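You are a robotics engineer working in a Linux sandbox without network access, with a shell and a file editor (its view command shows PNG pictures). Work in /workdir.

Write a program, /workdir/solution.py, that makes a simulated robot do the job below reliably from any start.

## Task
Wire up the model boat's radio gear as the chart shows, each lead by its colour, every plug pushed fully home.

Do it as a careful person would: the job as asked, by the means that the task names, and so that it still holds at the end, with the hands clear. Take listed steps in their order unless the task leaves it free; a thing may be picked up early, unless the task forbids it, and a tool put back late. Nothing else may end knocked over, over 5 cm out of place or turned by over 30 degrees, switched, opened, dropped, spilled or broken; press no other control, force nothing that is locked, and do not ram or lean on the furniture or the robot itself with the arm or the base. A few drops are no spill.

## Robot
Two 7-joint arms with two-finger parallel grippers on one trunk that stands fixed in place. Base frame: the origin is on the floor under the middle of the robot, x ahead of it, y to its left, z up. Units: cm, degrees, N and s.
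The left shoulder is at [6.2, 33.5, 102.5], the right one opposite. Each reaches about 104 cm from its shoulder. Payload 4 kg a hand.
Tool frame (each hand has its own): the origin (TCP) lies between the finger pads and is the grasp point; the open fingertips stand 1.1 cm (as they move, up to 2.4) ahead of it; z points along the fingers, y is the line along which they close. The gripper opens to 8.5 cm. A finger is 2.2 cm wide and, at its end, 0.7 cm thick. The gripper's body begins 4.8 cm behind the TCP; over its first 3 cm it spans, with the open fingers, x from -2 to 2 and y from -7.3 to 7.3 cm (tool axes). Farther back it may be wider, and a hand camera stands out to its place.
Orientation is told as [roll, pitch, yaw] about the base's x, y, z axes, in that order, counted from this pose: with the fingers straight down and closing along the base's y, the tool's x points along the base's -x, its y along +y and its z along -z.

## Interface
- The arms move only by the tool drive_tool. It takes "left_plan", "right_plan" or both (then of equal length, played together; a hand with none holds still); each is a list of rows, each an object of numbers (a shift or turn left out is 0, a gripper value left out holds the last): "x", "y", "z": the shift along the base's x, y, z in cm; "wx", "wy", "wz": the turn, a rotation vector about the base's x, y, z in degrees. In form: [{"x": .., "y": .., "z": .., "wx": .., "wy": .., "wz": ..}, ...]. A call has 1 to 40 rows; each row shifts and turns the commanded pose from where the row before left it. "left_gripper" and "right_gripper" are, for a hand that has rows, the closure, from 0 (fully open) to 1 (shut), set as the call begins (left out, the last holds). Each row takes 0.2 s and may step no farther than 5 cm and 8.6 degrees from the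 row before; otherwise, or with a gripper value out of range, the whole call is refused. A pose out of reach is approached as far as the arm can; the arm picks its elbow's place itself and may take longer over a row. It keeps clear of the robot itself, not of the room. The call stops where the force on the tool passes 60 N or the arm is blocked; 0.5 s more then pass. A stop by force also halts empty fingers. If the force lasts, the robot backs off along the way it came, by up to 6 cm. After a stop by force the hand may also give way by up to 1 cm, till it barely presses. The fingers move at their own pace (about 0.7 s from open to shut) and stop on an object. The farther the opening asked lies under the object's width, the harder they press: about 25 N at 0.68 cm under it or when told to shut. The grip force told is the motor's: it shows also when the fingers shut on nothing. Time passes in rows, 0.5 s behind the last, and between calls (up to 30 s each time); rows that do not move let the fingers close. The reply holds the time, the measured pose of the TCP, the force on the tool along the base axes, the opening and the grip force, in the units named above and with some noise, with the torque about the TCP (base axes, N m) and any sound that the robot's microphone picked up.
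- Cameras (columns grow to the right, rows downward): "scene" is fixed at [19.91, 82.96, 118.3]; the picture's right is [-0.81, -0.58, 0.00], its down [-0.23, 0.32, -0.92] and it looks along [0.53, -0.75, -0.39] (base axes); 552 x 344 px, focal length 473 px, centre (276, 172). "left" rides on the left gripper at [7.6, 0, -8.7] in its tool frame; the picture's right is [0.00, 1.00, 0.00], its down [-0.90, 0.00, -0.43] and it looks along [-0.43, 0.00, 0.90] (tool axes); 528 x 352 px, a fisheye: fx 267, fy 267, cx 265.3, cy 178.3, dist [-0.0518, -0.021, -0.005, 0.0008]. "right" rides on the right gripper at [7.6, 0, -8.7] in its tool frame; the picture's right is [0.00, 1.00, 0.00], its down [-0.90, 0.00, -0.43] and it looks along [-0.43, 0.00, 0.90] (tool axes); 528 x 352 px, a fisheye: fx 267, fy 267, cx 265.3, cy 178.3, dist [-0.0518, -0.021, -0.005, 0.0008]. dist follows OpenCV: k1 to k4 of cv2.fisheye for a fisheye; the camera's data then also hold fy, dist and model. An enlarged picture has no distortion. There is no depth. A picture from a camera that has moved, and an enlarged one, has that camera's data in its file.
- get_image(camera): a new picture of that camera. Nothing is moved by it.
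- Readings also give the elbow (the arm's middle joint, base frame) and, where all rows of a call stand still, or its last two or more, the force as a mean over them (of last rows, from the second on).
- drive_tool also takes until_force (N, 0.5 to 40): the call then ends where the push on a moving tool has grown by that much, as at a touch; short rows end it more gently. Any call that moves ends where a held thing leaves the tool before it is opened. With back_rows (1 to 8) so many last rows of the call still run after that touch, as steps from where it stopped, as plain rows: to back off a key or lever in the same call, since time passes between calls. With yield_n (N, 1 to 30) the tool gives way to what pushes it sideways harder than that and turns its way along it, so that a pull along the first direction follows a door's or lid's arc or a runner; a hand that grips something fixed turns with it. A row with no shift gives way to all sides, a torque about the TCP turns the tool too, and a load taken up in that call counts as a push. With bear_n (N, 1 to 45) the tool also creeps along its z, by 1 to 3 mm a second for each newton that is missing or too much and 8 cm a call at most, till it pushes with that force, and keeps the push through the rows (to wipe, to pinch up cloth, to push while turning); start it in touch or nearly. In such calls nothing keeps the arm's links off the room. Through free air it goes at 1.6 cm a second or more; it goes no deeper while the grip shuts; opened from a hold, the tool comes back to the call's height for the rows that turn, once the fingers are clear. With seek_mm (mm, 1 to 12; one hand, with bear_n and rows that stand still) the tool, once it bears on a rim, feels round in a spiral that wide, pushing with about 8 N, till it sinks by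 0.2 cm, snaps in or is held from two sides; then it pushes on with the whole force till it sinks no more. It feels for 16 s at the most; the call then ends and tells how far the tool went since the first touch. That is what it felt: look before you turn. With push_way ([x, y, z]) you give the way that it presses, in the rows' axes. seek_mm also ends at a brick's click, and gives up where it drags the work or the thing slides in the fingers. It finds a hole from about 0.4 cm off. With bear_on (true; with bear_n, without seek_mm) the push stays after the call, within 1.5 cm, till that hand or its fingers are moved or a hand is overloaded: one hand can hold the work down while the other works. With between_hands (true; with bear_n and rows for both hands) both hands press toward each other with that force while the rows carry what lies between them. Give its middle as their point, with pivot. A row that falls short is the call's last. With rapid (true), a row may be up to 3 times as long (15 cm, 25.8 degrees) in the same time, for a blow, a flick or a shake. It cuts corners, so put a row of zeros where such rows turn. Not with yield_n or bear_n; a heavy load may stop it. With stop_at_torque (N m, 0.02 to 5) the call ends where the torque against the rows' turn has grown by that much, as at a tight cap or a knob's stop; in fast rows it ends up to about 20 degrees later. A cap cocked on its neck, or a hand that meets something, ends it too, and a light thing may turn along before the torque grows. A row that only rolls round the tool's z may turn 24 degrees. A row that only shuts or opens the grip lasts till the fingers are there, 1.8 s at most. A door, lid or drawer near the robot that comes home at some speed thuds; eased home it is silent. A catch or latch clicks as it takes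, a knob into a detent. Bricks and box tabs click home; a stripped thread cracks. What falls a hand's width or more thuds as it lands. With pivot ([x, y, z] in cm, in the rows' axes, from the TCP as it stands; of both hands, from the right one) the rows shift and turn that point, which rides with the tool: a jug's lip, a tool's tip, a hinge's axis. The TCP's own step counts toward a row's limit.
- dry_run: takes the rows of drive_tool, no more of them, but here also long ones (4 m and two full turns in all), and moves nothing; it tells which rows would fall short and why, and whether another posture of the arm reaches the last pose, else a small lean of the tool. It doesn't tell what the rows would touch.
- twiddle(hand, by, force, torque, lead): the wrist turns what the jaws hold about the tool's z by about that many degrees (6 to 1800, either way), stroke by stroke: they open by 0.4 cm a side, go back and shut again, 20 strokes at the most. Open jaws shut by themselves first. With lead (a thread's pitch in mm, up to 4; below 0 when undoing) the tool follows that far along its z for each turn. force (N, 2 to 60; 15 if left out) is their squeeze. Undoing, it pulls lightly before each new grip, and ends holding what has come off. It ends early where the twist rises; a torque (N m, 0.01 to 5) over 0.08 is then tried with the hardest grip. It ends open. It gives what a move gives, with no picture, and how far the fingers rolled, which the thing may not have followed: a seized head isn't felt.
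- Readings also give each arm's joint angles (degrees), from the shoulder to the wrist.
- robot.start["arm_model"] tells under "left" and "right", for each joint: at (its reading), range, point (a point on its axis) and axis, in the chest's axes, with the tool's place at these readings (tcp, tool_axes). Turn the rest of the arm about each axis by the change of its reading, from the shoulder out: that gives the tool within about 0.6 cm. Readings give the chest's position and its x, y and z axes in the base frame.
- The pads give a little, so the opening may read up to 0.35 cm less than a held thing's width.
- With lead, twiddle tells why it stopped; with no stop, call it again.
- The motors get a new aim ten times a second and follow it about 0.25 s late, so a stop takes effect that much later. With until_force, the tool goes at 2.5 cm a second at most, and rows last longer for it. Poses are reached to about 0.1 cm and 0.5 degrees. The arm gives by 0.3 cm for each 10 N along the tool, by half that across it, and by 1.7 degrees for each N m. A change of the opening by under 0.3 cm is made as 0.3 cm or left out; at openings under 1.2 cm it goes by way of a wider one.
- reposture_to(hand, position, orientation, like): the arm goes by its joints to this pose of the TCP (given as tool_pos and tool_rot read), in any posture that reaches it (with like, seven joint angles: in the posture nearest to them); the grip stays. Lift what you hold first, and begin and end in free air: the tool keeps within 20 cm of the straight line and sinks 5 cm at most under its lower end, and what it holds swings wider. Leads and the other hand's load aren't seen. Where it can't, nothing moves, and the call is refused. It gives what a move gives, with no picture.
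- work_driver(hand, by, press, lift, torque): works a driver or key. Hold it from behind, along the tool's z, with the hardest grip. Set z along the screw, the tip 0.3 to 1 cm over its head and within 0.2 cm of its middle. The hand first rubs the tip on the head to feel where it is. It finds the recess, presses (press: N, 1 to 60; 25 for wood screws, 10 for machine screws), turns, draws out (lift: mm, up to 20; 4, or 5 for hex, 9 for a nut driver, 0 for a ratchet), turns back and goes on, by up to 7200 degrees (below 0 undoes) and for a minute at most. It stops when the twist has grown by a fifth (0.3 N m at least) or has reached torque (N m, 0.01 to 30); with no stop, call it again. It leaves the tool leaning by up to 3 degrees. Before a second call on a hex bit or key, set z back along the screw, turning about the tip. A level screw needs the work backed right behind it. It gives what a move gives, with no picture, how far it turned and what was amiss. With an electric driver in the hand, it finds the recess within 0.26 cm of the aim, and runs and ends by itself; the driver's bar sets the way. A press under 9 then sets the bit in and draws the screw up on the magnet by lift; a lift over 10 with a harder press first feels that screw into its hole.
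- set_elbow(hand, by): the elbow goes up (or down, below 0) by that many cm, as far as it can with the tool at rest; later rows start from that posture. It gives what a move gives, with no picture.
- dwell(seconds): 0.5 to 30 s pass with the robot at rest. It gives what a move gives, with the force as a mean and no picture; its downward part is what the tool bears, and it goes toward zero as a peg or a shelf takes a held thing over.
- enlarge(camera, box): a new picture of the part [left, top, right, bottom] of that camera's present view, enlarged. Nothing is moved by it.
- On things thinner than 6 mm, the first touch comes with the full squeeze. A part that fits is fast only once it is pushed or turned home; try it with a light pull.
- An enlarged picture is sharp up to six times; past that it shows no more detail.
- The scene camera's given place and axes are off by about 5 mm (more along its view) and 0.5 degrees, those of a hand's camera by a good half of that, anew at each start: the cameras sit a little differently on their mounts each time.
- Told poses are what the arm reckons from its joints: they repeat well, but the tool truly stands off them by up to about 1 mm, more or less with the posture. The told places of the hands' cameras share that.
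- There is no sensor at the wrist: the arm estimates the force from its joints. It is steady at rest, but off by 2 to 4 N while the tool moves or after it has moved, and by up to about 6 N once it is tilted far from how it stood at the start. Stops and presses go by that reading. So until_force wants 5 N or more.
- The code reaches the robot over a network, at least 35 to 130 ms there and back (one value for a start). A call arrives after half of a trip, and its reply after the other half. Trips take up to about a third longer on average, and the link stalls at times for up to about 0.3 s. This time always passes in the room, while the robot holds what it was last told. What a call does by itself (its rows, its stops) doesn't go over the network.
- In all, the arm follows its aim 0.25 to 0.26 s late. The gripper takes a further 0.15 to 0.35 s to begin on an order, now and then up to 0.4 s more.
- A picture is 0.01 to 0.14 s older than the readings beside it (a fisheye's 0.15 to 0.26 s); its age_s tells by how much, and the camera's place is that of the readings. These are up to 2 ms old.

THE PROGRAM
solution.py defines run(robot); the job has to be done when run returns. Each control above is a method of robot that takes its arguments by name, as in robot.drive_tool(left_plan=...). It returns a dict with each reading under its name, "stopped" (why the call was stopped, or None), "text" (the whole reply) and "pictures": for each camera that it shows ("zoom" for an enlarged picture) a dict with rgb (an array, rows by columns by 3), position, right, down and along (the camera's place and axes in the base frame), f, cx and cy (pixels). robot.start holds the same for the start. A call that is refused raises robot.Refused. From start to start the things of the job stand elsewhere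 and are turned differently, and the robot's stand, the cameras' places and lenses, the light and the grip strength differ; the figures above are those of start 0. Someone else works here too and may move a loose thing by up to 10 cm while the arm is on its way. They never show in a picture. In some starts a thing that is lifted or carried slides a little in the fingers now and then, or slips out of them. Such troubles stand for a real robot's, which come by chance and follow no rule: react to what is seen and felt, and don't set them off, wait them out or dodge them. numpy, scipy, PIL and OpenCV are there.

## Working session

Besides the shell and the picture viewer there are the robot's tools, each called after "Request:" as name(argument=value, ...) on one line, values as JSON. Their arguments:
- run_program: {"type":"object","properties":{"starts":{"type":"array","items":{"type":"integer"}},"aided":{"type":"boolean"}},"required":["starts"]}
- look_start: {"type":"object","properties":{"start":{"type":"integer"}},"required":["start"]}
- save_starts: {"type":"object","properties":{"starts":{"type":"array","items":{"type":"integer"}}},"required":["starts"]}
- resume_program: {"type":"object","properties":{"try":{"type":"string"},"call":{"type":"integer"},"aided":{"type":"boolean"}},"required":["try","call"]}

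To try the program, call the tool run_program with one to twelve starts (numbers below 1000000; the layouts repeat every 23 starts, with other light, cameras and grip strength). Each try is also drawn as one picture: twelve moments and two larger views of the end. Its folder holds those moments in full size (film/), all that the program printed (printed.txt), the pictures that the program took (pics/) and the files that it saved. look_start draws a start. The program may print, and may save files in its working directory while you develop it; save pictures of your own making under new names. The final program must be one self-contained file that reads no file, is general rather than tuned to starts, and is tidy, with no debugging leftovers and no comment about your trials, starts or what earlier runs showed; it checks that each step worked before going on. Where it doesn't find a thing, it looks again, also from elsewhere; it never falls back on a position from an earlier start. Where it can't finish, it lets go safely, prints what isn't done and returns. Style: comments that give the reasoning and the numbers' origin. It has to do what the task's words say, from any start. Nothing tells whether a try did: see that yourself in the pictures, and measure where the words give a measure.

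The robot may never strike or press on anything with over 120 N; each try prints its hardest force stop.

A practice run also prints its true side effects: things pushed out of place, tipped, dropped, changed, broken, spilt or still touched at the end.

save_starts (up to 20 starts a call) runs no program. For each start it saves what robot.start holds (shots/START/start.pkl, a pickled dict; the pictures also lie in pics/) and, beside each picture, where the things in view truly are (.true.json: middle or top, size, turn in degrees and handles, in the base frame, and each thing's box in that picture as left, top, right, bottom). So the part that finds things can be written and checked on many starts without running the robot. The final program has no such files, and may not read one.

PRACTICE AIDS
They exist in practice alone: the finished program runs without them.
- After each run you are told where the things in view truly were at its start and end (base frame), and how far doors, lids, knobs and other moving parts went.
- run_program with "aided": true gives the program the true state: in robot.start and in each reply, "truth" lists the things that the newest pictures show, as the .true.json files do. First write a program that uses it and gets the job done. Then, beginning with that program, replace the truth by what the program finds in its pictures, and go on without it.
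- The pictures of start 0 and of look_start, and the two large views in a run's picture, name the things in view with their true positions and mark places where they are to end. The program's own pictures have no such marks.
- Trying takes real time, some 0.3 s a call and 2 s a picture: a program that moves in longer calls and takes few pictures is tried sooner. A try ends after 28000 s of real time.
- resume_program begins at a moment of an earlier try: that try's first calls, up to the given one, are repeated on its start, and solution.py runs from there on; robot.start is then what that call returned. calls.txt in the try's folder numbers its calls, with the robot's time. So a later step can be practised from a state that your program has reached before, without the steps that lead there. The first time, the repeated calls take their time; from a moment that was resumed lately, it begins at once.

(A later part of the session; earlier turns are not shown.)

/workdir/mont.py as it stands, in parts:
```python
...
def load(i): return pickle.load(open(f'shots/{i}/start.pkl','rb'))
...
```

View /workdir/runs/034_start104/film.png

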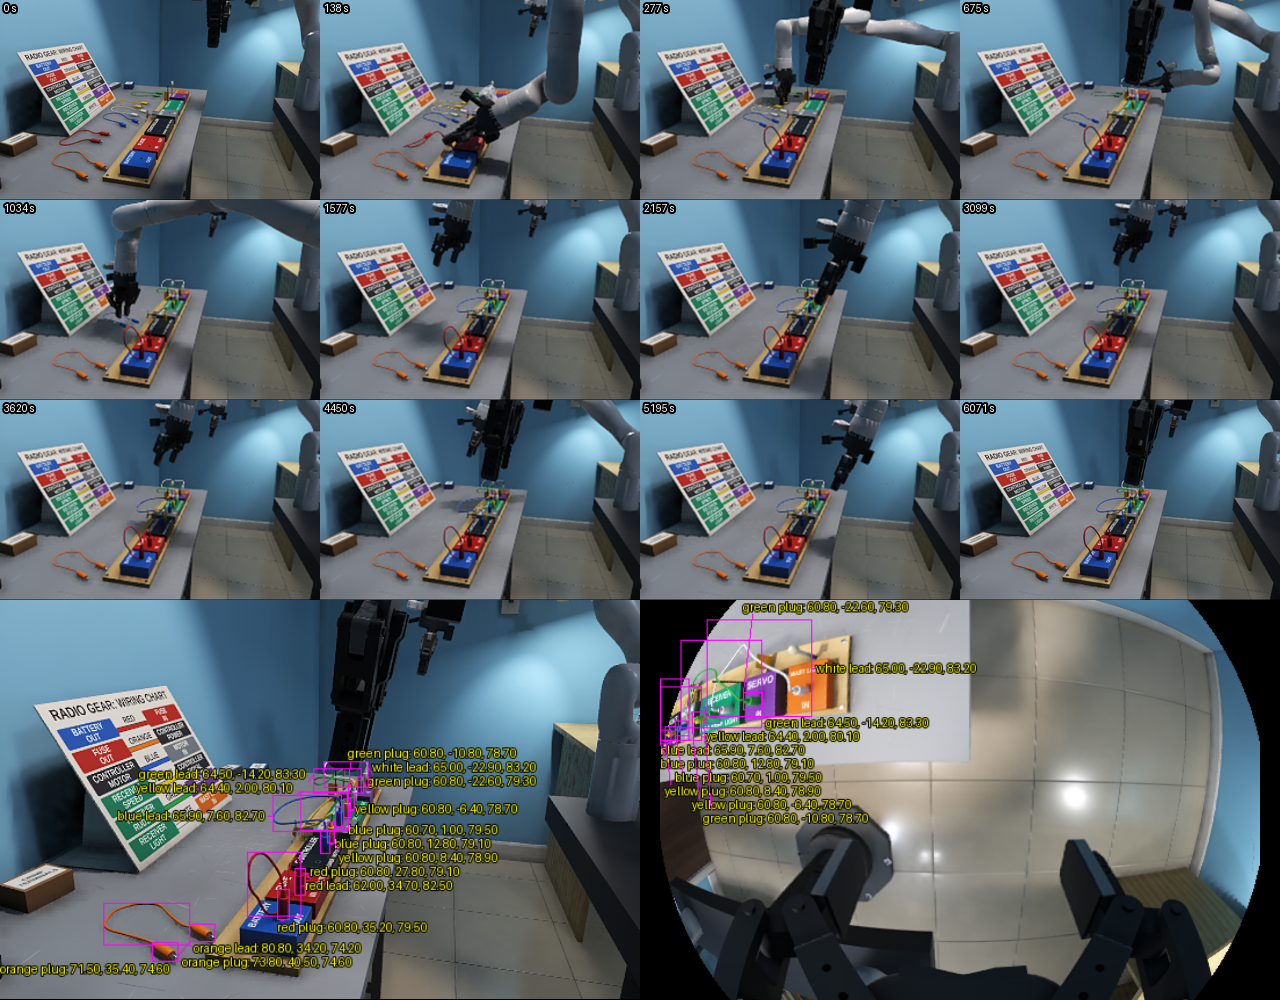

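```bash
cd /workdir && sed -n 760,1330p solution.py
```

```text
        Two still rows at the end let the hand come to rest, since a picture is up to 0.26 s old.
        Twenty rows turn by less than half a turn, so the yaw's count is kept from call to call.
        """
        plans = {hand: self.rows(hand, poses, step) for hand, poses in paths.items()}
        length = max(map(len, plans.values())) + 2
        for first in range(0, length, 20):
            arguments = {hand + "_plan": plan((rows + [()] * length)[first:min(first + 20, length)])
                         for hand, rows in plans.items()}
            if gap is not None:
                arguments.update({hand + "_gripper": closure(gap) for hand in plans})
            stopped = self.call("drive_tool", **arguments, **options)["stopped"]
            if stopped:
                return stopped
        return None

    def is_at(self, hand, pose):
        return np.linalg.norm(self.tcp(hand) + FINGERTIP * self.axes(hand)[:, 2] - fingertips(pose)) < 1.0

    def go(self, hand, *poses, **options):
        """Move one hand through free air, and see that it arrived."""
        stopped = self.move({hand: poses}, **options)
        if stopped or not self.is_at(hand, poses[-1]):
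            raise Setback(f"the {hand} hand did not get there ({stopped or 'out of reach'})")

    def step(self, hand, rows, **options):
        """Plain rows.  They go on from the pose last commanded, which under a load is not the one measured."""
        return self.call("drive_tool", **{hand + "_plan": plan(rows)}, **options)["stopped"]

    def grip(self, hand, gap):
        self.step(hand, [()], **{hand + "_gripper": closure(gap)})

    def reposture(self, hand, pose):
        """Go by the joints to this pose in free air, with the elbow up and neither shoulder nor wrist flipped."""
        turn = Rotation.from_matrix(tool_axes(*pose[1:]) @ np.diag([-1.0, 1.0, -1.0]))
        with suppress(Setback):  # a refusal moves nothing, and the posture may still do
            self.call("reposture_to", hand=hand, position=list(pose[0] - self.offsets[hand]),
                      orientation=list(turn.as_euler("xyz", degrees=True)),
                      like=[0, 30, 0, 80, 0, 70, float(np.clip(-SIDE[hand] * pose[1], -150, 150))])
            self.count_yaw(hand)

    def settle_posture(self, hand):
        """From a flipped posture the swing to the sockets would run a joint into its end."""
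        joints = self.joints(hand)
        if joints[1] < 0 or abs(joints[2]) > 110 or abs(joints[4]) > 100 or joints[5] < 0:
            self.reposture(hand, self.pose(hand))

    def picture(self, hand, box=None):
        reply = self.call("get_image", camera=hand) if box is None else self.call("enlarge", camera=hand, box=box)
        view = View(reply["pictures"][hand if box is None else "zoom"], self.mounts[hand])
        view.gain = self.gains[hand]
        self.offsets[hand] += 0.3 * (view.told_at - self.tcp(hand) - self.axes(hand) @ CAMERA_AT)  # averages out the rounding
        return view

    def picture_of(self, hand, spot, half):
        """An enlarged picture that shows about `half` to each side of `spot`."""
        view, at, axes = self.first[hand]
        spot = at + axes @ ((spot - self.tcp(hand)) @ self.axes(hand))  # as if the hand were still there
        size = min(view.focal[0] * np.arctan(half / np.linalg.norm(spot - view.at)), 170)
        middle = np.clip(view.project(spot), size + 1, np.array(view.rgb.shape[1::-1]) - size - 1)
        return self.picture(hand, [int(v) for v in (*(middle - size), *(middle + size))])


def plan(rows):
    return [dict(zip(("x", "y", "z", "wx", "wy", "wz"), map(float, row))) for row in rows]


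def looking_at(target, distance, yaw, lean, sight=ABOVE_FINGERS):
    """The pose from which a hand's camera has `target` on this line of sight."""
    return target - tool_axes(yaw, lean) @ (CAMERA_AT + distance * sight), yaw, lean


def fingertips(pose):
    return pose[0] + FINGERTIP * tool_axes(*pose[1:])[:, 2]


def raised(pose, by):
    return pose[0] + by * UP, pose[1], pose[2]


def drawn_back(pose, by):
    return pose[0] - by * tool_axes(*pose[1:])[:, 2], pose[1], pose[2]


# ---------------------------------------------------------------- planning

def hand_points(gap):
    """Points all over the hand, too close for the aerial to pass between, in the tool frame."""
    points = []
    for z in np.arange(FINGERTIP, -8.0, -0.7):
        width = np.interp(z, [-6.7, -2.0, 0.0, 1.4, FINGERTIP], [7.2, gap / 2 + 3.6, gap / 2 + 1.4, gap / 2 + 1.1, gap / 2 + 0.7])
        half = PAD_HALF if z > -1.4 else 2.0
        inner = gap / 2 if z > -4.8 else 0.4
        points += [(x, sign * y, z) for x in np.linspace(-half, half, int(2.5 * half) + 1) for sign in (-1, 1)
                   for y in np.linspace(inner, width, int(1.2 * (width - inner)) + 2)]
    points += [(*(4.0 * heading(a)[:2]), z) for a in np.arange(0.0, 360, 24) for z in np.arange(-8.0, -32, -2)]
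    for x, z in (((6, 9.4), (-8.2, -11.6)), ((3.5, 7.3), (-14, -17)), ((-6, -3), (-8.3, -12))):  # camera and housings
        points += [(a, b, c) for a in np.linspace(*x, 3) for b in (-2.2, -1.1, 0, 1.1, 2.2) for c in np.linspace(*z, 3)]
    return np.array(points)


OPEN_HAND, SHUT_HAND = hand_points(APPROACH_GAP), hand_points(2 * BARREL_RADIUS)


class Hold:
    """A plug in the tool frame: the middle of its barrel, and its tilt.

    At tilt 0 the plug lies square to the fingers; above 0 they lean toward the pin.
    """

    def __init__(self, at, tilt):
        self.at, self.tilt = np.array(at, float), tilt
        self.pin = np.array([-np.cos(np.radians(tilt)), 0.0, np.sin(np.radians(tilt))])
        self.ahead = self.at[0] / self.pin[0]  # of the pads' middle, about which the plug can swivel
        self.pivot = self.at - self.ahead * self.pin

    @staticmethod
    def of(plug, pose):
        """The hold that closing the jaws in this pose gives: they centre and align the plug."""
        return Hold((plug.at - pose[0]) @ tool_axes(*pose[1:]) * [1, 0, 1], plug.pitch - pose[2])

    def swivelled(self, tilt):
        return Hold(self.pivot + self.ahead * Hold(self.at, tilt).pin, tilt)

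    def lowered(self, by, pose):
        """The hold that looks the same to the camera, but has the plug lower by this much in this pose."""
        sight = self.at + BARREL_HALF * self.pin - CAMERA_AT
        return Hold(self.at - by * sight / (tool_axes(*pose[1:]) @ sight)[2], self.tilt)

    def pose(self, at, yaw, pitch):
        """The hand's pose that has the plug's middle at `at`."""
        return at - tool_axes(yaw, pitch - self.tilt) @ self.at, yaw, pitch - self.tilt

    def tip(self, colour, pose):
        """Where the pin's tip is with the hand in this pose."""
        return pose[0] + tool_axes(*pose[1:]) @ (self.at + (BARREL_HALF + PIN_LENGTH[colour in POWER_LEADS]) * self.pin)

    def on_tip(self, colour, tip, yaw, lean):
        """The hand's pose that has the pin's tip at `tip`."""
        return tip - self.tip(colour, (0.0, yaw, lean)), yaw, lean

    def is_firm(self):
        """Enough barrel is in the pads, and enough stands out for them to stay clear of the module."""
        free = BARREL_HALF - (np.array([-PAD_HALF, 0, FINGERTIP]) - self.at) @ self.pin
        return 0.05 < free < 1.4 and self.pivot[2] < FINGERTIP + 0.05


class Planner:
    """Chooses grasps, places to swivel a plug or lay it down, and the way to hold it over a socket."""

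    def __init__(self, arms, board, filled):
        self.arms, self.board, self.filled = arms, board, filled
        self.loose = []  # the plugs last seen lying about

    def boxes(self, but=None):
        """All plugs except `but`, as boxes like the fixtures."""
        boxes = [(-0.65, 0.65, y - 0.65, y + 0.65, top + BARREL_HALF + RELIEF_END) for y, top in map(SOCKETS.get, self.filled)]
        return boxes + [(x - 0.55, x + 0.55, y - 0.55, y + 0.55, z + BARREL_RADIUS) for plug in self.loose
                        if but is None or np.linalg.norm(plug.at - but.at) > 1.0
                        for t in (-0.8, 0, 0.8) for x, y, z in [self.board.to_board(plug.at + t * plug.pin)]]

    def room(self, pose, but=None, points=OPEN_HAND):
        """The least distance of the hand from anything but the table, on its last 5 cm to this pose."""
        axes = tool_axes(*pose[1:])
        points = np.concatenate([pose[0] + 0.2 * UP + points @ axes.T - by * axes[:, 2] for by in (0.0, 2.3, 5.0)])
        low = points[:, 2] < self.board.table + 12  # higher up there is only the chart
        return min(self.board.clearance(points[low], self.boxes(but)).min(initial=9.0), self.board.off_chart(points).min())

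    def hold(self, plug, tilt, aside=0.0, deepest=DEEPEST):
        """The deepest hold at this tilt that what the plug lies on allows."""
        lean = np.radians(plug.pitch - tilt)
        height = plug.at[2] + 0.4 * np.sin(np.radians(plug.pitch)) - self.board.floor(plug.at) - 0.04
        beyond = np.clip((height - PAD_HALF * abs(np.sin(lean))) / max(np.cos(lean), 0.3), 0.0, deepest)
        behind = 0.3 + 0.26 * beyond  # at the best tilt that leaves 0.55 cm of the barrel free below the pads
        return Hold(np.array([0.0, aside, FINGERTIP - beyond]) + behind * Hold(np.zeros(3), tilt).pin, tilt)

    def grasp(self, hand, plug, hold):
        """The hand's pose for this hold, with the yaw inside the last joint's range."""
        outward = self.arms.outward(hand, plug.at)
        return hold.pose(plug.at, outward + np.clip(wrap(plug.yaw - outward), -YAW_RANGE, YAW_RANGE), plug.pitch)

    def reaches(self, hand, pose):
        return abs(pose[2]) < 55 and ARM_FOLDED < self.arms.stretch(hand, pose) < ARM_LENGTH - 0.2

    def best_hold(self, hand, plug, costs=TILT_COST, asides=(0.0, -0.45, 0.45, -0.85, 0.85, -1.25, 1.25), deepest=DEEPEST):
        """The cheapest hold that the hand can take, and its cost; no hold if there is none.

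        Next to an obstacle the plug is taken off the middle of the jaws.  More than 0.45 cm off, a
        finger has to come down beside it first and then shove it over.
        """
        best = np.inf, None
        for cost, tilt, aside in sorted((cost + 9 * aside ** 2, tilt, aside) for tilt, cost in costs.items() for aside in asides):
            if cost >= best[0]:
                break
            hold = self.hold(plug, tilt, aside, deepest)
            pose = self.grasp(hand, plug, hold)
            if self.reaches(hand, pose):
                room = self.room(pose, plug)
                if abs(aside) > 0.5 and room > 0.15:
                    beside = self.grasp(hand, plug, self.hold(plug, tilt, np.sign(aside) * 0.45))
                    room = min(room, self.room(raised(beside, 1.2), plug))
                cost += 16 * max(0.0, 0.55 - room)
                if room > 0.15 and cost < best[0]:
                    best = cost, hold
        return best

    def wall(self, hand, colour, hold, near, anchor):
        """Where on a module's back face to swivel a plug: the place for its pin's tip, the hand's yaw and its lean.

        The steeper the plug stands, the better the wall's push turns it: under 31 degrees it would rather slide.
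        But the more the hand leans, the nearer it comes to the plugs that are already in.
        The place is to be near `near` along the board, and within the cord's reach of `anchor`, if there is one.
        Returns None if there is no such place.
        """
        places = []
        for middle, half, top, _ in MODULES:
            for y in np.arange(middle - half + 0.9, middle + half - 0.8, 0.7):
                tip = self.board.to_base([MODULE_X[1], y, top - 1.0])
                in_reach = abs(y - near) < SLACK_REACH + 3 and (anchor is None or np.linalg.norm(tip - anchor) < SLACK_REACH)
                if in_reach and self.board.clearance(tip + 1.6 * self.board.axes[:, 0]) > 1.0:
                    easy_yaw = 0.6 * self.arms.outward(hand, tip)
                    places += [(abs(y - near) + 0.1 * abs(yaw - easy_yaw) + 0.04 * (lean + hold.tilt - 46) ** 2,
                                tip, self.board.yaw + yaw, lean)
                               for yaw in (-18, 0, 18) for lean in (40, 46, 52, 58) if lean + hold.tilt > 31]
        best = np.inf, None
        for cost, tip, yaw, lean in sorted(places, key=lambda place: place[0]):
            if cost >= best[0]:
                break
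            first = hold.on_tip(colour, tip + 1.2 * heading(yaw), yaw, lean)
            last = hold.swivelled(BEST_TILT + 6).on_tip(colour, tip, yaw, lean)
            if ARM_FOLDED + 1 < self.arms.stretch(hand, raised(last, 3.0)) and self.arms.stretch(hand, first) < ARM_LENGTH - 1:
                room = min(self.room(raised(pose, -0.2), points=SHUT_HAND) for pose in (first, last))
                cost += 14 * max(0.0, 0.7 - room)
                if room > 0.15 and cost < best[0]:
                    best = cost, (tip, yaw, lean)
        return best[1]

    def under_loop(self, y, margin=0.0):
        """Is this place along the board between the two ends of a wired lead?"""
        spans = [[SOCKETS[s][0] for s in pair] for pair in CHART.values() if self.filled.issuperset(pair)]
        return any(min(span) - margin < y < max(span) + margin for span in spans)

    def past_loops(self, pose):
        """How far behind a grasp the fingers have to come down, so as not to catch a wired lead's loop."""
        x, y, _ = self.board.to_board(fingertips(pose))
        return max(0.0, LOOP_REACH + 2 - x) if x > BOARD_BACK and self.under_loop(y, 5.0) else 0.0

    def stays_clear(self, plug, socket, margin=0.0):
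        """Will this plug stay off the board's edge when its mate goes into that socket?"""
        x, y, _ = self.board.to_board(plug.at)
        return x > CLEAR_BEHIND + margin and np.hypot(x, y - SOCKETS[socket][0]) > CLEAR_REACH + margin

    def open_place(self, plug, anchor, cords, fits):
        """The plug as it should be laid down: on bare table, easy to take, and where its cord leaves it in peace.

        `anchor` is the tail of its plugged-in mate, if any; `fits` tells whether a place will do otherwise.
        """
        y = self.board.to_board(plug.at if anchor is None else anchor)[1]
        # `cords` leaves out this lead, so the first stretch of the mate's cord counts with the plugs.
        others = [p.at - behind * p.pin for p in self.loose if np.linalg.norm(p.at - plug.at) > 1.0
                  for behind in ((0, 4, 8) if p.colour == plug.colour else (0,))]
        places = lattice(np.arange(14.5, 21, 1.0), np.clip(y + np.arange(-18.0, 19, 1.5), -44, 46), BARREL_RADIUS)
        options = []
        for at in self.board.to_base(places):
            natural = plug.yaw if anchor is None else bearing(anchor - at)
            for turn in (-30, 0, 30):
                laid = Plug(plug.colour, [*at, natural + turn, 0.0])
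                moved = np.linalg.norm(at - plug.at)
                pull = 0.0 if anchor is None else abs(np.linalg.norm((anchor - at)[:2]) - SLACK_REACH)
< truncated lines 270-305 >

# A way to take a plug to a socket.  `crossed`: share of cord under the fingertips; `too_far`: it has to be brought
# nearer first; `in_danger`: its mate, if that would roll against the board.
Option = namedtuple("Option", "cost crossed hand plug hold socket too_far in_danger")


class Job:
    def __init__(self, robot):
        self.arms = Arms(robot)
        self.board = self.planner = None
        self.hand = None     # the hand that is out over the table; the other waits at its side
        self.filled = set()  # sockets with their plug in
        self.redone = Counter()  # socket: how often its plug has been seen to, since one last came loose
        self.missed = Counter()  # socket: how often a plug has come to it in vain; the next comes from another side
        self.checked = False     # all plugs have been seen to be home, and none touched since
        self.last_seen = {}  # colour: where its loose plugs were
        self.views = []      # of the latest look
        self.height_errors = {hand: [] for hand in HANDS}
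        self.tried = Counter()  # (colour, way of going about it): how often, since that lead last got further
        self.chance = np.random.default_rng(0)  # so that a second attempt differs from the first

    def missing(self, colour):
        return [s for s in CHART[colour] if s not in self.filled]

    def attempt(self, step, *arguments):
        """Try a step and pass on its result.  After a setback, let go and get clear."""
        try:
            return step(*arguments)
        except (Setback, ValueError, cv2.error) as setback:  # the last two: a picture from which nothing can be measured
            print("setback:", setback)
            with suppress(Setback):
                self.recover()

    def wire(self):
        """Lead by lead, since half a lead lies in the others' way; then see that all are still in."""
        for _ in range(3):
            if self.planner is None:
                self.attempt(self.get_bearings)
        if self.planner is None:
            return
        order = self.attempt(self.survey) or list(CHART)
        for lap in range(LAPS):
            for colour in order:
                for _ in range(ATTEMPTS):
                    if not self.missing(colour) or self.arms.reading["clock"] > PATIENCE:
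                        break
                    later = self.attempt(self.work_on, colour, lap == 0)
                    if "pop" in self.arms.heard:
                        self.attempt(self.mend, colour)
                    if later:
                        break
            self.checked = len(self.filled) == len(SOCKETS) and self.attempt(self.inspect)
            if self.checked or self.arms.reading["clock"] > PATIENCE:
                return

    # ------------------------------------------------------------ looking

    def get_bearings(self):
        """Find the board, and calibrate both hand cameras on its sockets."""
        arms = self.arms
        arms.move({h: [(np.array([52.0, 26.0 * SIDE[h], 104.0]), arms.yaw[h], 0.0)] for h in HANDS}, gap=8.5)
        for hand in HANDS:
            arms.settle_posture(hand)
        board = find_board([View(arms.call("get_image", camera="scene")["pictures"]["scene"])] + [arms.picture(h) for h in HANDS])
        if board is None:
            raise Setback("the board is not in sight")
        # Turning the hand tells the camera's sideways errors from the board's place; leaning it, the others.
        shots, turn = [], {h: np.sign(arms.yaw[h]) for h in HANDS}
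        for yaw, lean, y in ((150, 0, 24), (90, 0, 22), (30, 0, 20), (-70, -8, 20), (-70, 38, 16), (0, 30, 16), (40, 35, 20)):
            arms.move({h: [looking_at(board.to_base([0, y * SIDE[h], 4]), 24, yaw * turn[h], lean)] for h in HANDS})
            shots += [(h, arms.picture(h, WIDE_BOX)) for h in HANDS]
        self.board, arms.mounts, counts = calibrate(shots, board)
        if min(counts.values()) < 3:
            raise Setback("the sockets do not show well enough")
        arms.move({h: [looking_at(self.board.to_base([17, 30 * SIDE[h], 0]), 36, 0, 26)] for h in HANDS})
        arms.gains = {h: table_gain(arms.picture(h, WIDE_BOX), self.board) for h in HANDS}
        self.planner = Planner(arms, self.board, self.filled)

    def bring_out(self, hand):
        if hand != self.hand:
            self.park([h for h in HANDS if h != hand])
            self.hand = hand

    def park(self, hands):
        """Take these hands to their own sides, high up and out of each other's way."""
        arms = self.arms
        places = {h: (np.array([50.0, 52.0 * SIDE[h], self.board.table + 30]), 0.0, 10.0) for h in hands}
        for _ in range(3):
            away = [h for h in hands if not arms.is_at(h, places[h])]
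            if not away:
                return
            arms.move({h: [raised(arms.pose(h), max(0.0, self.board.table + 24 - arms.tcp(h)[2])), places[h]] for h in away})
            for hand in away:
                if not arms.is_at(hand, places[hand]) and arms.tcp(hand)[2] > self.board.table + 15:
                    arms.reposture(hand, places[hand])
        raise Setback("a hand does not get out of the way")

    def hand_for(self, spot):
        """Bring out a hand that can look at `spot`."""
        if self.hand is None or spot[1] * SIDE[self.hand] < -6:
            self.bring_out("left" if spot[1] > 0 else "right")
        return self.hand

    def picture_from(self, spot, half, offset, height):
        """A picture of `spot` from this high over it, shifted by `offset` (outward, leftward)."""
        arms, hand = self.arms, self.hand_for(spot)
        yaw = 0.6 * arms.outward(hand, spot)
        eye = spot + offset[0] * heading(yaw) + offset[1] * heading(yaw + 90) + height * UP
        arms.move({hand: [looking_at(eye, 0.0, yaw, 20.0)]}, gap=8.5)
        arms.settle_posture(hand)
        return arms.picture_of(hand, spot, half)

    def look(self, spot, half):
        """The loose plugs within `half` of `spot`, from three views some 35 degrees apart."""
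        board = self.board
        spot = np.r_[spot[:2], board.table + 1.0]
        self.views = [self.picture_from(spot, half, offset, 26.0 + 0.4 * half) for offset in ((-10, 0), (2, 9), (2, -9))]
        # An arm's small errors of angle make all that it sees up to 0.4 cm too high or too low.
        # Plugs that lie flat tell by how much.
        errors = self.height_errors[self.hand]
        error = np.median(errors or [0.0])
        for view in self.views:
            view.at = view.at - error * UP
        plugs = []
        for colour in CHART:
            loose = len(self.missing(colour))
            found = [p for p in (find_plugs(colour, self.views, board, spot, half) if loose else [])
                     if all(np.linalg.norm(p.at - board.socket(s) - BARREL_HALF * UP) > 1.5 for s in self.filled)]
            found = [p for p in found if believable(p, self.views, board)][:loose]
            if len(found) == loose > 0 or (found and colour not in self.last_seen):
                self.last_seen[colour] = np.mean([p.at for p in found], axis=0)
            plugs += found
        heights = [p.at[2] + error - board.table - BARREL_RADIUS for p in plugs if p.score > PLUG_SURE and abs(p.pitch) < 4]
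        errors += [h for h in heights if abs(h) < 0.6]
        self.planner.loose = [settle(p, board, np.median(errors or [0.0]) - error) for p in plugs]
        return self.planner.loose

    def survey(self):
        """Look along the table behind the board.

        Returns the colours, those first that lie nearest to a socket of theirs: they are plugged
        without being dragged across others, and make room for the rest.
        """
        for y in (28.0, 2.0, -22.0):
            self.look(self.board.to_base([15.0, y, 0.0]), 19.0)

        def way(colour):
            seen = self.last_seen.get(colour)
            return np.inf if seen is None else min(abs(self.board.to_board(seen)[1] - SOCKETS[s][0]) for s in CHART[colour])

        return sorted(CHART, key=way)

    def cords(self, spot, half, heights, but=None):
        """Where cords run in the latest views, as a tree of places (x, y)."""
        return cKDTree(np.concatenate([cord_points(c, self.views, spot, half, heights) for c in CHART if c != but]))

    def crossed(self, plug):
        """Share of cord under the fingertips, if they were to take this plug."""
        return clutter(plug, self.cords(plug.at, 3.5, plug.at[2] + np.arange(-0.45, 2.1, 0.4)))

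    def study(self, colour, spot):
        """The loose plugs of a colour at `spot`, from views that have them near the middle."""
        for _ in range(2):
            plugs = [p for p in self.look(spot, 12.5) if p.colour == colour]
            central = [p for p in plugs if np.linalg.norm((p.at - spot)[:2]) < 9.5]
            if central or not plugs:
                return central
            spot = plugs[0].at
        return []

    def search(self, colour):
        """The loose plugs of a colour: looked for where they were, then wherever else they may have got to."""
        board, anchor = self.board, self.anchor(colour)
        plugs = self.study(colour, self.last_seen[colour]) if colour in self.last_seen else []
        middle = np.mean([SOCKETS[s][0] for s in CHART[colour]]) if anchor is None else board.to_board(anchor)[1]
        spots = [(14, 0), (13, 20), (13, -20)]
        if anchor is None:
            spots += [(14, 42), (14, -42), (14, 64), (14, -64), (0, 0), (0, 24), (0, -24)]
        for x, y in spots:
            if not plugs and abs(middle + y) < 58:
                rough = [p.at for p in self.look(board.to_base([x, np.clip(middle + y, -46, 46), 0]), 19.0) if p.colour == colour]
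                plugs = rough and self.study(colour, np.mean(rough, axis=0) if np.ptp(rough, axis=0).max() < 13 else rough[0])
        return plugs

    def anchor(self, colour):
        """The tail of this lead's plug that is already in, or None."""
        return next((self.board.socket(s) + (BARREL_HALF + RELIEF_END) * UP for s in CHART[colour] if s in self.filled), None)

    # ------------------------------------------------------------ one plug

    def work_on(self, colour, may_wait):
        """Take one step with this lead.  Returns True if it had better wait till the others are out of its way.

        Of the ways that are open, the plainest is taken; each time that one is tried it counts for less.
        """
        plugs, empty = self.search(colour), self.missing(colour)
        full = [s for s in CHART[colour] if s in self.filled]
        options = [option for plug in plugs for option in self.ways_to_take(plug)]
        tidy = [option for option in options if option.crossed < CROSSED]
        begun = full or any(count for (lead, _), count in self.tried.items() if lead == colour)
        if not tidy and may_wait and not begun:
            return True
        ways = {}  # name: drawback, step
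        if options:
            ways["take"] = 0.0 if tidy else 2.2, lambda: self.connect(min(tidy or options, key=lambda option: option.cost))
        if plugs:
            ways["fetch"] = 1.6, lambda: self.fetch(plugs[self.tried[colour, "fetch"] % len(plugs)])
        if full:
            ways["lay out"] = 1.1, lambda: self.lay_out(full[0], plugs)
        if not plugs:  # a plug that does not lie about may stand in its socket
            for socket in set(empty) - self.open_holes(empty):
                ways[socket] = 1.0, lambda socket=socket: self.replug(socket)
        if not ways:
            raise Setback(f"no {colour} plug is to be seen")
        name = min(ways, key=lambda name: ways[name][0] + self.tried[colour, name] * (1.0 if name == "take" else 1.5))
        self.tried[colour, name] += 1
        ways[name][1]()
        return False

    def ways_to_take(self, plug):
        """With which hand and hold this plug can be taken to which socket, and what speaks against each."""
        arms, planner, board = self.arms, self.planner, self.board
        crossed = self.crossed(plug)
        mate = next((p for p in planner.loose if p.colour == plug.colour and p is not plug), None)
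        for hand in HANDS:
            cost, hold = planner.best_hold(hand, plug)
            for socket in self.missing(plug.colour) if hold else ():
                across = abs(board.socket(socket)[1] - arms.shoulder[hand][1])
                # A grasp may come out 2 degrees worse than planned.
                cramped = LEAST_TILT <= hold.tilt < GOOD_TILT and not self.wall(hand, socket, hold.swivelled(hold.tilt - 2))
                too_far = across > WIDEST_REACH or hold.tilt < LEAST_TILT or cramped
                rolls = mate is not None and not planner.stays_clear(mate, socket)
                # The nearer socket first: the other plug is then dragged least.
                total = (cost + 60 * crossed + 0.1 * across + 30 * (across > WIDEST_REACH) + 12 * cramped + 6 * rolls
                         + 0.4 * np.linalg.norm(plug.at - board.socket(socket)) + 5 * self.tried[plug.colour, "to " + socket]
                         + 4 * self.tried[plug.colour, "take"] * self.chance.random())
                yield Option(total, crossed, hand, plug, hold, socket, too_far, mate if rolls else None)

    def turning_place(self, socket):
        """Where along the board a plug for this socket is turned upright: toward its mate, where the cord has most slack."""
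        anchor, y = self.anchor(LEAD_OF[socket]), SOCKETS[socket][0]
        return y if anchor is None else y + 0.3 * (self.board.to_board(anchor)[1] - y)

    def wall(self, hand, socket, hold):
        colour = LEAD_OF[socket]
        return self.planner.wall(hand, colour, hold, self.turning_place(socket), self.anchor(colour))

    def connect(self, option):
        """Take a plug to its socket, unless it or its mate has to be put in a better place first."""
        _, _, hand, plug, hold, socket, too_far, in_danger = option
        colour = plug.colour
        if too_far:
            return self.shift(hand, plug, hold, self.free_place(plug, lambda place: self.can_lay(hand, plug, hold, place)))
        if in_danger and not self.tried[colour, "make way"] and self.make_way(in_danger, socket, hand):
            return
        self.tried[colour, "to " + socket] += 1
        self.bring_out(hand)
        others = [p.at for p in self.planner.loose if p.colour == colour and np.linalg.norm(p.at - plug.at) > 1.0]
        with self.putting_back(plug, hold):
            self.deliver(colour, self.pick_up(plug, hold), socket)
        self.tried = Counter({key: count for key, count in self.tried.items() if key[0] != colour})
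        for at in others:  # the stiff cord has drawn it toward the board
            self.last_seen[colour] = at - 2.5 * self.board.axes[:, 0]

    def make_way(self, plug, socket, hand):
        """Move this plug back, so that it stays off the board when its mate goes into that socket; False if that is not easy."""
```

```bash
cd /workdir && cat > v/m104.py <<'E'
import cv2,glob,numpy as np,sys
d='runs/034_start104/pics/'
fs=sorted(glob.glob(d+'*zoom.png'),key=lambda f:int(f.split('/')[-1].split('_')[0]))[:16]
ims=[cv2.resize(cv2.imread(f),(320,320)) for f in fs]
for im,f in zip(ims,fs): cv2.putText(im,f.split('/')[-1][:4],(4,16),0,0.6,(0,255,255),2)
cv2.imwrite('v/a.png',np.vstack([np.hstack(ims[i:i+4]) for i in range(0,16,4)]))
E
python3 v/m104.py
```

```text
(no output)
```

View /workdir/v/a.png

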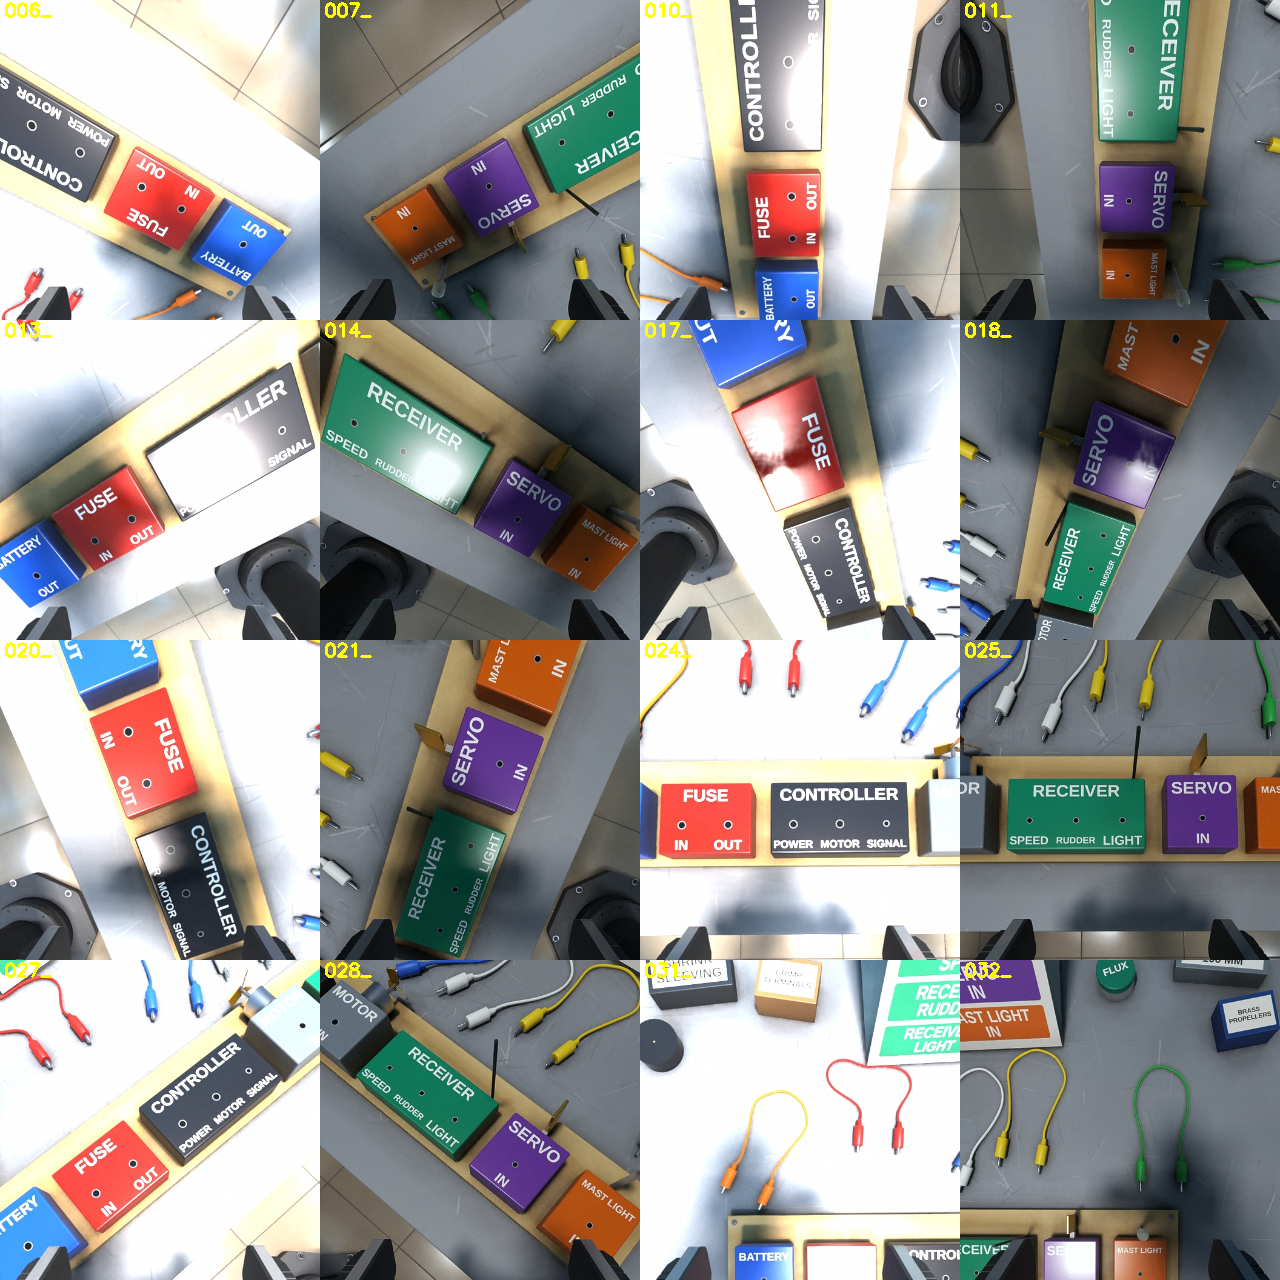

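```bash
cd /workdir && ls runs | wc -l && ls shots 2>/dev/null | wc -l && cat > v/expo.py <<'E'
import cv2,glob,numpy as np,json,os,re
seen={}
for d in sorted(glob.glob('runs/0*_start*')):
    run,st=re.match(r'runs/(\d+)_start(\d+)',d).groups()
    if int(run)<20: continue
    fs=sorted(glob.glob(d+'/pics/*zoom.png'),key=lambda f:int(f.split('/')[-1].split('_')[0]))
    if len(fs)<16: continue
    r=[]
    for f in fs[14:16]:
        im=cv2.imread(f); h,w=im.shape[:2]
        p=im[int(.35*h):int(.7*h),int(.1*w):int(.9*w)].reshape(-1,3)
        g=p.mean(1)
        r+=[np.percentile(g,70),(p.min(1)>250).mean()]
    seen[int(st)]=(run,r)
rows=sorted(seen.items(),key=lambda kv:-max(kv[1][1][0],kv[1][1][2]))
print(len(rows))
for st,(run,r) in rows[:25]+rows[-6:]: print(st,st%23,run,np.round(r,2))
print('min',sorted((min(r[0],r[2]),st) for st,(run,r) in rows)[:8])
E
python3 v/expo.py; cat > v/m2.py <<'E'
import cv2,numpy as np
d='runs/034_start104/pics/'
ims=[cv2.imread(d+f) for f in ('000_left.png','000_right.png','003_left.png','004_right.png')]
cv2.imwrite('v/a.png',np.vstack([np.hstack(ims[:2]),np.hstack(ims[2:])]))
E
python3 v/m2.py; cat runs/034_start104/pics/000_left.json
```

```text
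162
23
86
104 12 034 [255.    0.8 131.    0. ]
105 13 034 [210.33   0.   191.33   0.  ]
47 1 031 [178.     0.   209.33   0.  ]
27 4 022 [184.     0.   196.67   0.  ]
76 7 032 [164.33   0.   191.67   0.  ]
29 6 022 [185.33   0.   175.33   0.  ]
68 22 030 [1.4867e+02 0.0000e+00 1.7800e+02 1.0000e-02]
26 3 022 [177.33   0.   157.67   0.  ]
38 15 022 [177.     0.   171.67   0.  ]
40 17 028 [175.33   0.   151.67   0.  ]
110 18 034 [175.33   0.   155.33   0.  ]
88 19 033 [143.     0.   173.33   0.  ]
7 7 021 [172.67   0.   156.67   0.  ]
103 11 034 [153.33   0.   172.67   0.  ]
54 8 028 [169.     0.   171.67   0.  ]
100 8 034 [154.33   0.   171.67   0.  ]
36 13 022 [170.67   0.   171.     0.  ]
83 14 032 [170.33   0.   171.     0.  ]
102 10 034 [156.33   0.   170.     0.  ]
74 5 032 [169.67   0.   163.67   0.  ]
62 16 030 [168.33   0.   169.33   0.  ]
71 2 030 [145.67   0.   166.     0.  ]
79 10 032 [166.   0. 153.   0.]
90 21 033 [165.33   0.   164.     0.  ]
108 16 034 [142.67   0.   165.     0.  ]
53 7 031 [127.67   0.   130.     0.  ]
75 6 032 [129.33   0.   117.     0.  ]
106 14 034 [125.67   0.   126.33   0.  ]
34 11 022 [116.67   0.   120.67   0.  ]
23 0 022 [119.33   0.   115.     0.  ]
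60 14 026 [109.   0. 109.   0.]
min [(np.float64(98.0), 66), (np.float64(108.66666666666667), 6), (np.float64(109.0), 60), (np.float64(109.33333333333333), 42), (np.float64(113.33333333333333), 95), (np.float64(115.0), 23), (np.float64(115.0), 96), (np.float64(116.66666666666667), 34)]
{"position": [38.24, 29.35, 114.82], "right": [-0.001, 1.0, -0.0004], "down": [0.903, 0.001, 0.4297], "along": [0.4297, 0.0, -0.903], "f": 267.0, "cx": 265.3, "cy": 178.3, "fy": 267.0, "dist": [-0.0518, -0.021, -0.005, 0.0008], "model": "fisheye", "age_s": 0.193}
```

View /workdir/v/a.png

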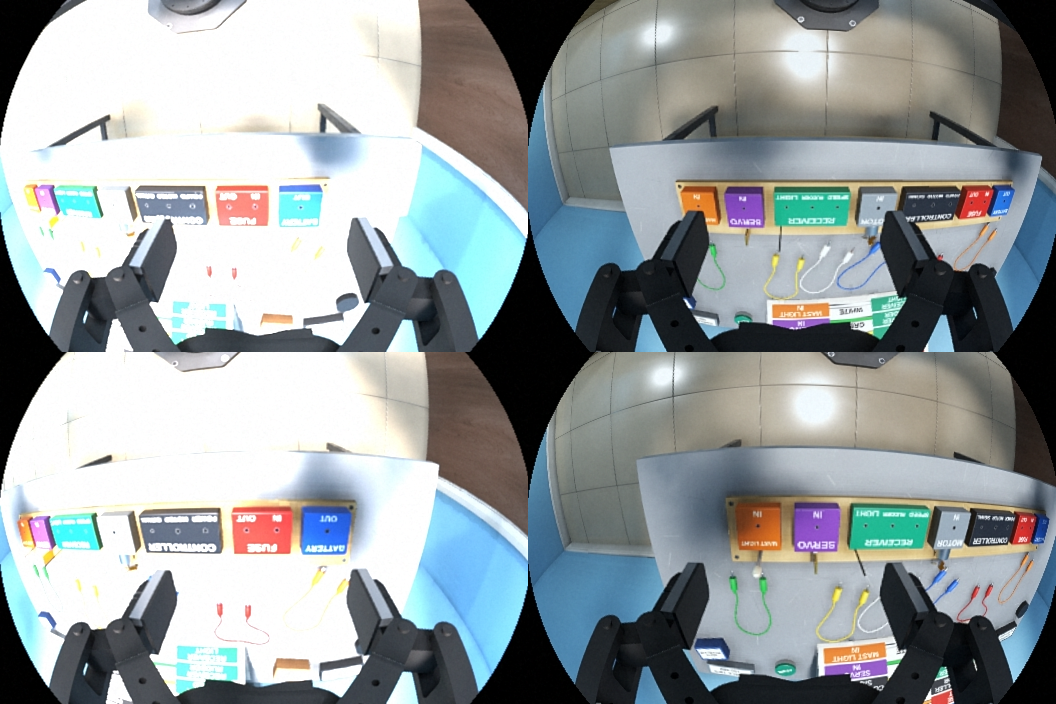

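Request:
save_starts(starts=[1000,1001,1002,1003,1004,1005,1006,1007,1008,1009,1010,1011,1012,1013,1014,1015,1016,1017,1018,1019])

```text
shots/1000: start.pkl, pics/000_scene.true.json, pics/000_right.true.json, pics/000_left.true.json
shots/1001: start.pkl, pics/000_scene.true.json, pics/000_right.true.json, pics/000_left.true.json
shots/1002: start.pkl, pics/000_scene.true.json, pics/000_right.true.json, pics/000_left.true.json
shots/1003: start.pkl, pics/000_scene.true.json, pics/000_right.true.json, pics/000_left.true.json
shots/1004: start.pkl, pics/000_scene.true.json, pics/000_right.true.json, pics/000_left.true.json
shots/1005: start.pkl, pics/000_scene.true.json, pics/000_right.true.json, pics/000_left.true.json
shots/1006: start.pkl, pics/000_scene.true.json, pics/000_right.true.json, pics/000_left.true.json
shots/1007: start.pkl, pics/000_scene.true.json, pics/000_right.true.json, pics/000_left.true.json
shots/1008: start.pkl, pics/000_scene.true.json, pics/000_right.true.json, pics/000_left.true.json
shots/1009: start.pkl, pics/000_scene.true.json, pics/000_right.true.json, pics/000_left.true.json
shots/1010: start.pkl, pics/000_scene.true.json, pics/000_right.true.json, pics/000_left.true.json
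shots/1011: start.pkl, pics/000_scene.true.json, pics/000_right.true.json, pics/000_left.true.json
shots/1012: start.pkl, pics/000_scene.true.json, pics/000_right.true.json, pics/000_left.true.json
shots/1013: start.pkl, pics/000_scene.true.json, pics/000_right.true.json, pics/000_left.true.json
shots/1014: start.pkl, pics/000_scene.true.json, pics/000_right.true.json, pics/000_left.true.json
shots/1015: start.pkl, pics/000_scene.true.json, pics/000_right.true.json, pics/000_left.true.json
shots/1016: start.pkl, pics/000_scene.true.json, pics/000_right.true.json, pics/000_left.true.json
shots/1017: start.pkl, pics/000_scene.true.json, pics/000_right.true.json, pics/000_left.true.json
shots/1018: start.pkl, pics/000_scene.true.json, pics/000_right.true.json, pics/000_left.true.json
shots/1019: start.pkl, pics/000_scene.true.json, pics/000_right.true.json, pics/000_left.true.json
```

```bash
cd /workdir && cat > v/m3.py <<'E'
import cv2,glob,numpy as np,json
d='runs/034_start104/pics/'
fs=sorted(glob.glob(d+'*zoom.png'),key=lambda f:int(f.split('/')[-1].split('_')[0]))
out=[]
for f in fs:
    j=json.load(open(f[:-4]+'.json'))
    p=np.array(j['position']); a=np.array(j['along'])
    t=p+a*(74.6-p[2])/a[2]
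    out.append((f,p,t))
sel=[(f,p,t) for f,p,t in out if np.linalg.norm(t[:2]-[72.5,38])<16]
print(len(sel))
for f,p,t in sel[:14]: print(f[-14:],p.round(1),t.round(1))
ims=[cv2.resize(cv2.imread(f),(320,320)) for f,_,_ in sel[:12]]
for im,(f,_,_) in zip(ims,sel): cv2.putText(im,f.split('/')[-1][:4],(4,16),0,0.6,(0,0,255),2)
cv2.imwrite('v/a.png',np.vstack([np.hstack(ims[i:i+4]) for i in range(0,12,4)]))
E
python3 v/m3.py
```

```text
354
s/006_zoom.png [ 55.6  22.3 101.5] [66.8 28.7 74.6]
s/010_zoom.png [ 60.2  17.4 101.6] [60.2 30.3 74.6]
s/031_zoom.png [ 69.5  30.9 109. ] [69.8 30.9 74.6]
s/037_zoom.png [ 65.8  29.3 108.6] [62.6 29.5 74.6]
s/039_zoom.png [ 78.1  38.  108.6] [74.9 37.9 74.6]
s/063_zoom.png [ 69.5  23.5 105.9] [66.5 23.7 74.6]
s/066_zoom.png [ 82.2  31.5 105.9] [79.3 31.7 74.6]
s/097_zoom.png [62.3 28.  91.6] [73.1 28.  74.6]
s/099_zoom.png [62.3 27.9 92.6] [73.8 27.8 74.6]
s/101_zoom.png [62.3 27.9 93.6] [74.4 27.8 74.6]
s/105_zoom.png [56.6 26.5 99.3] [76.7 30.8 74.6]
s/110_zoom.png [55.4 26.8 91.9] [69.6 29.8 74.6]
s/126_zoom.png [ 79.8  25.9 105.9] [76.8 26.3 74.6]
s/152_zoom.png [56.6 37.1 99. ] [75.8 31.8 74.6]
```

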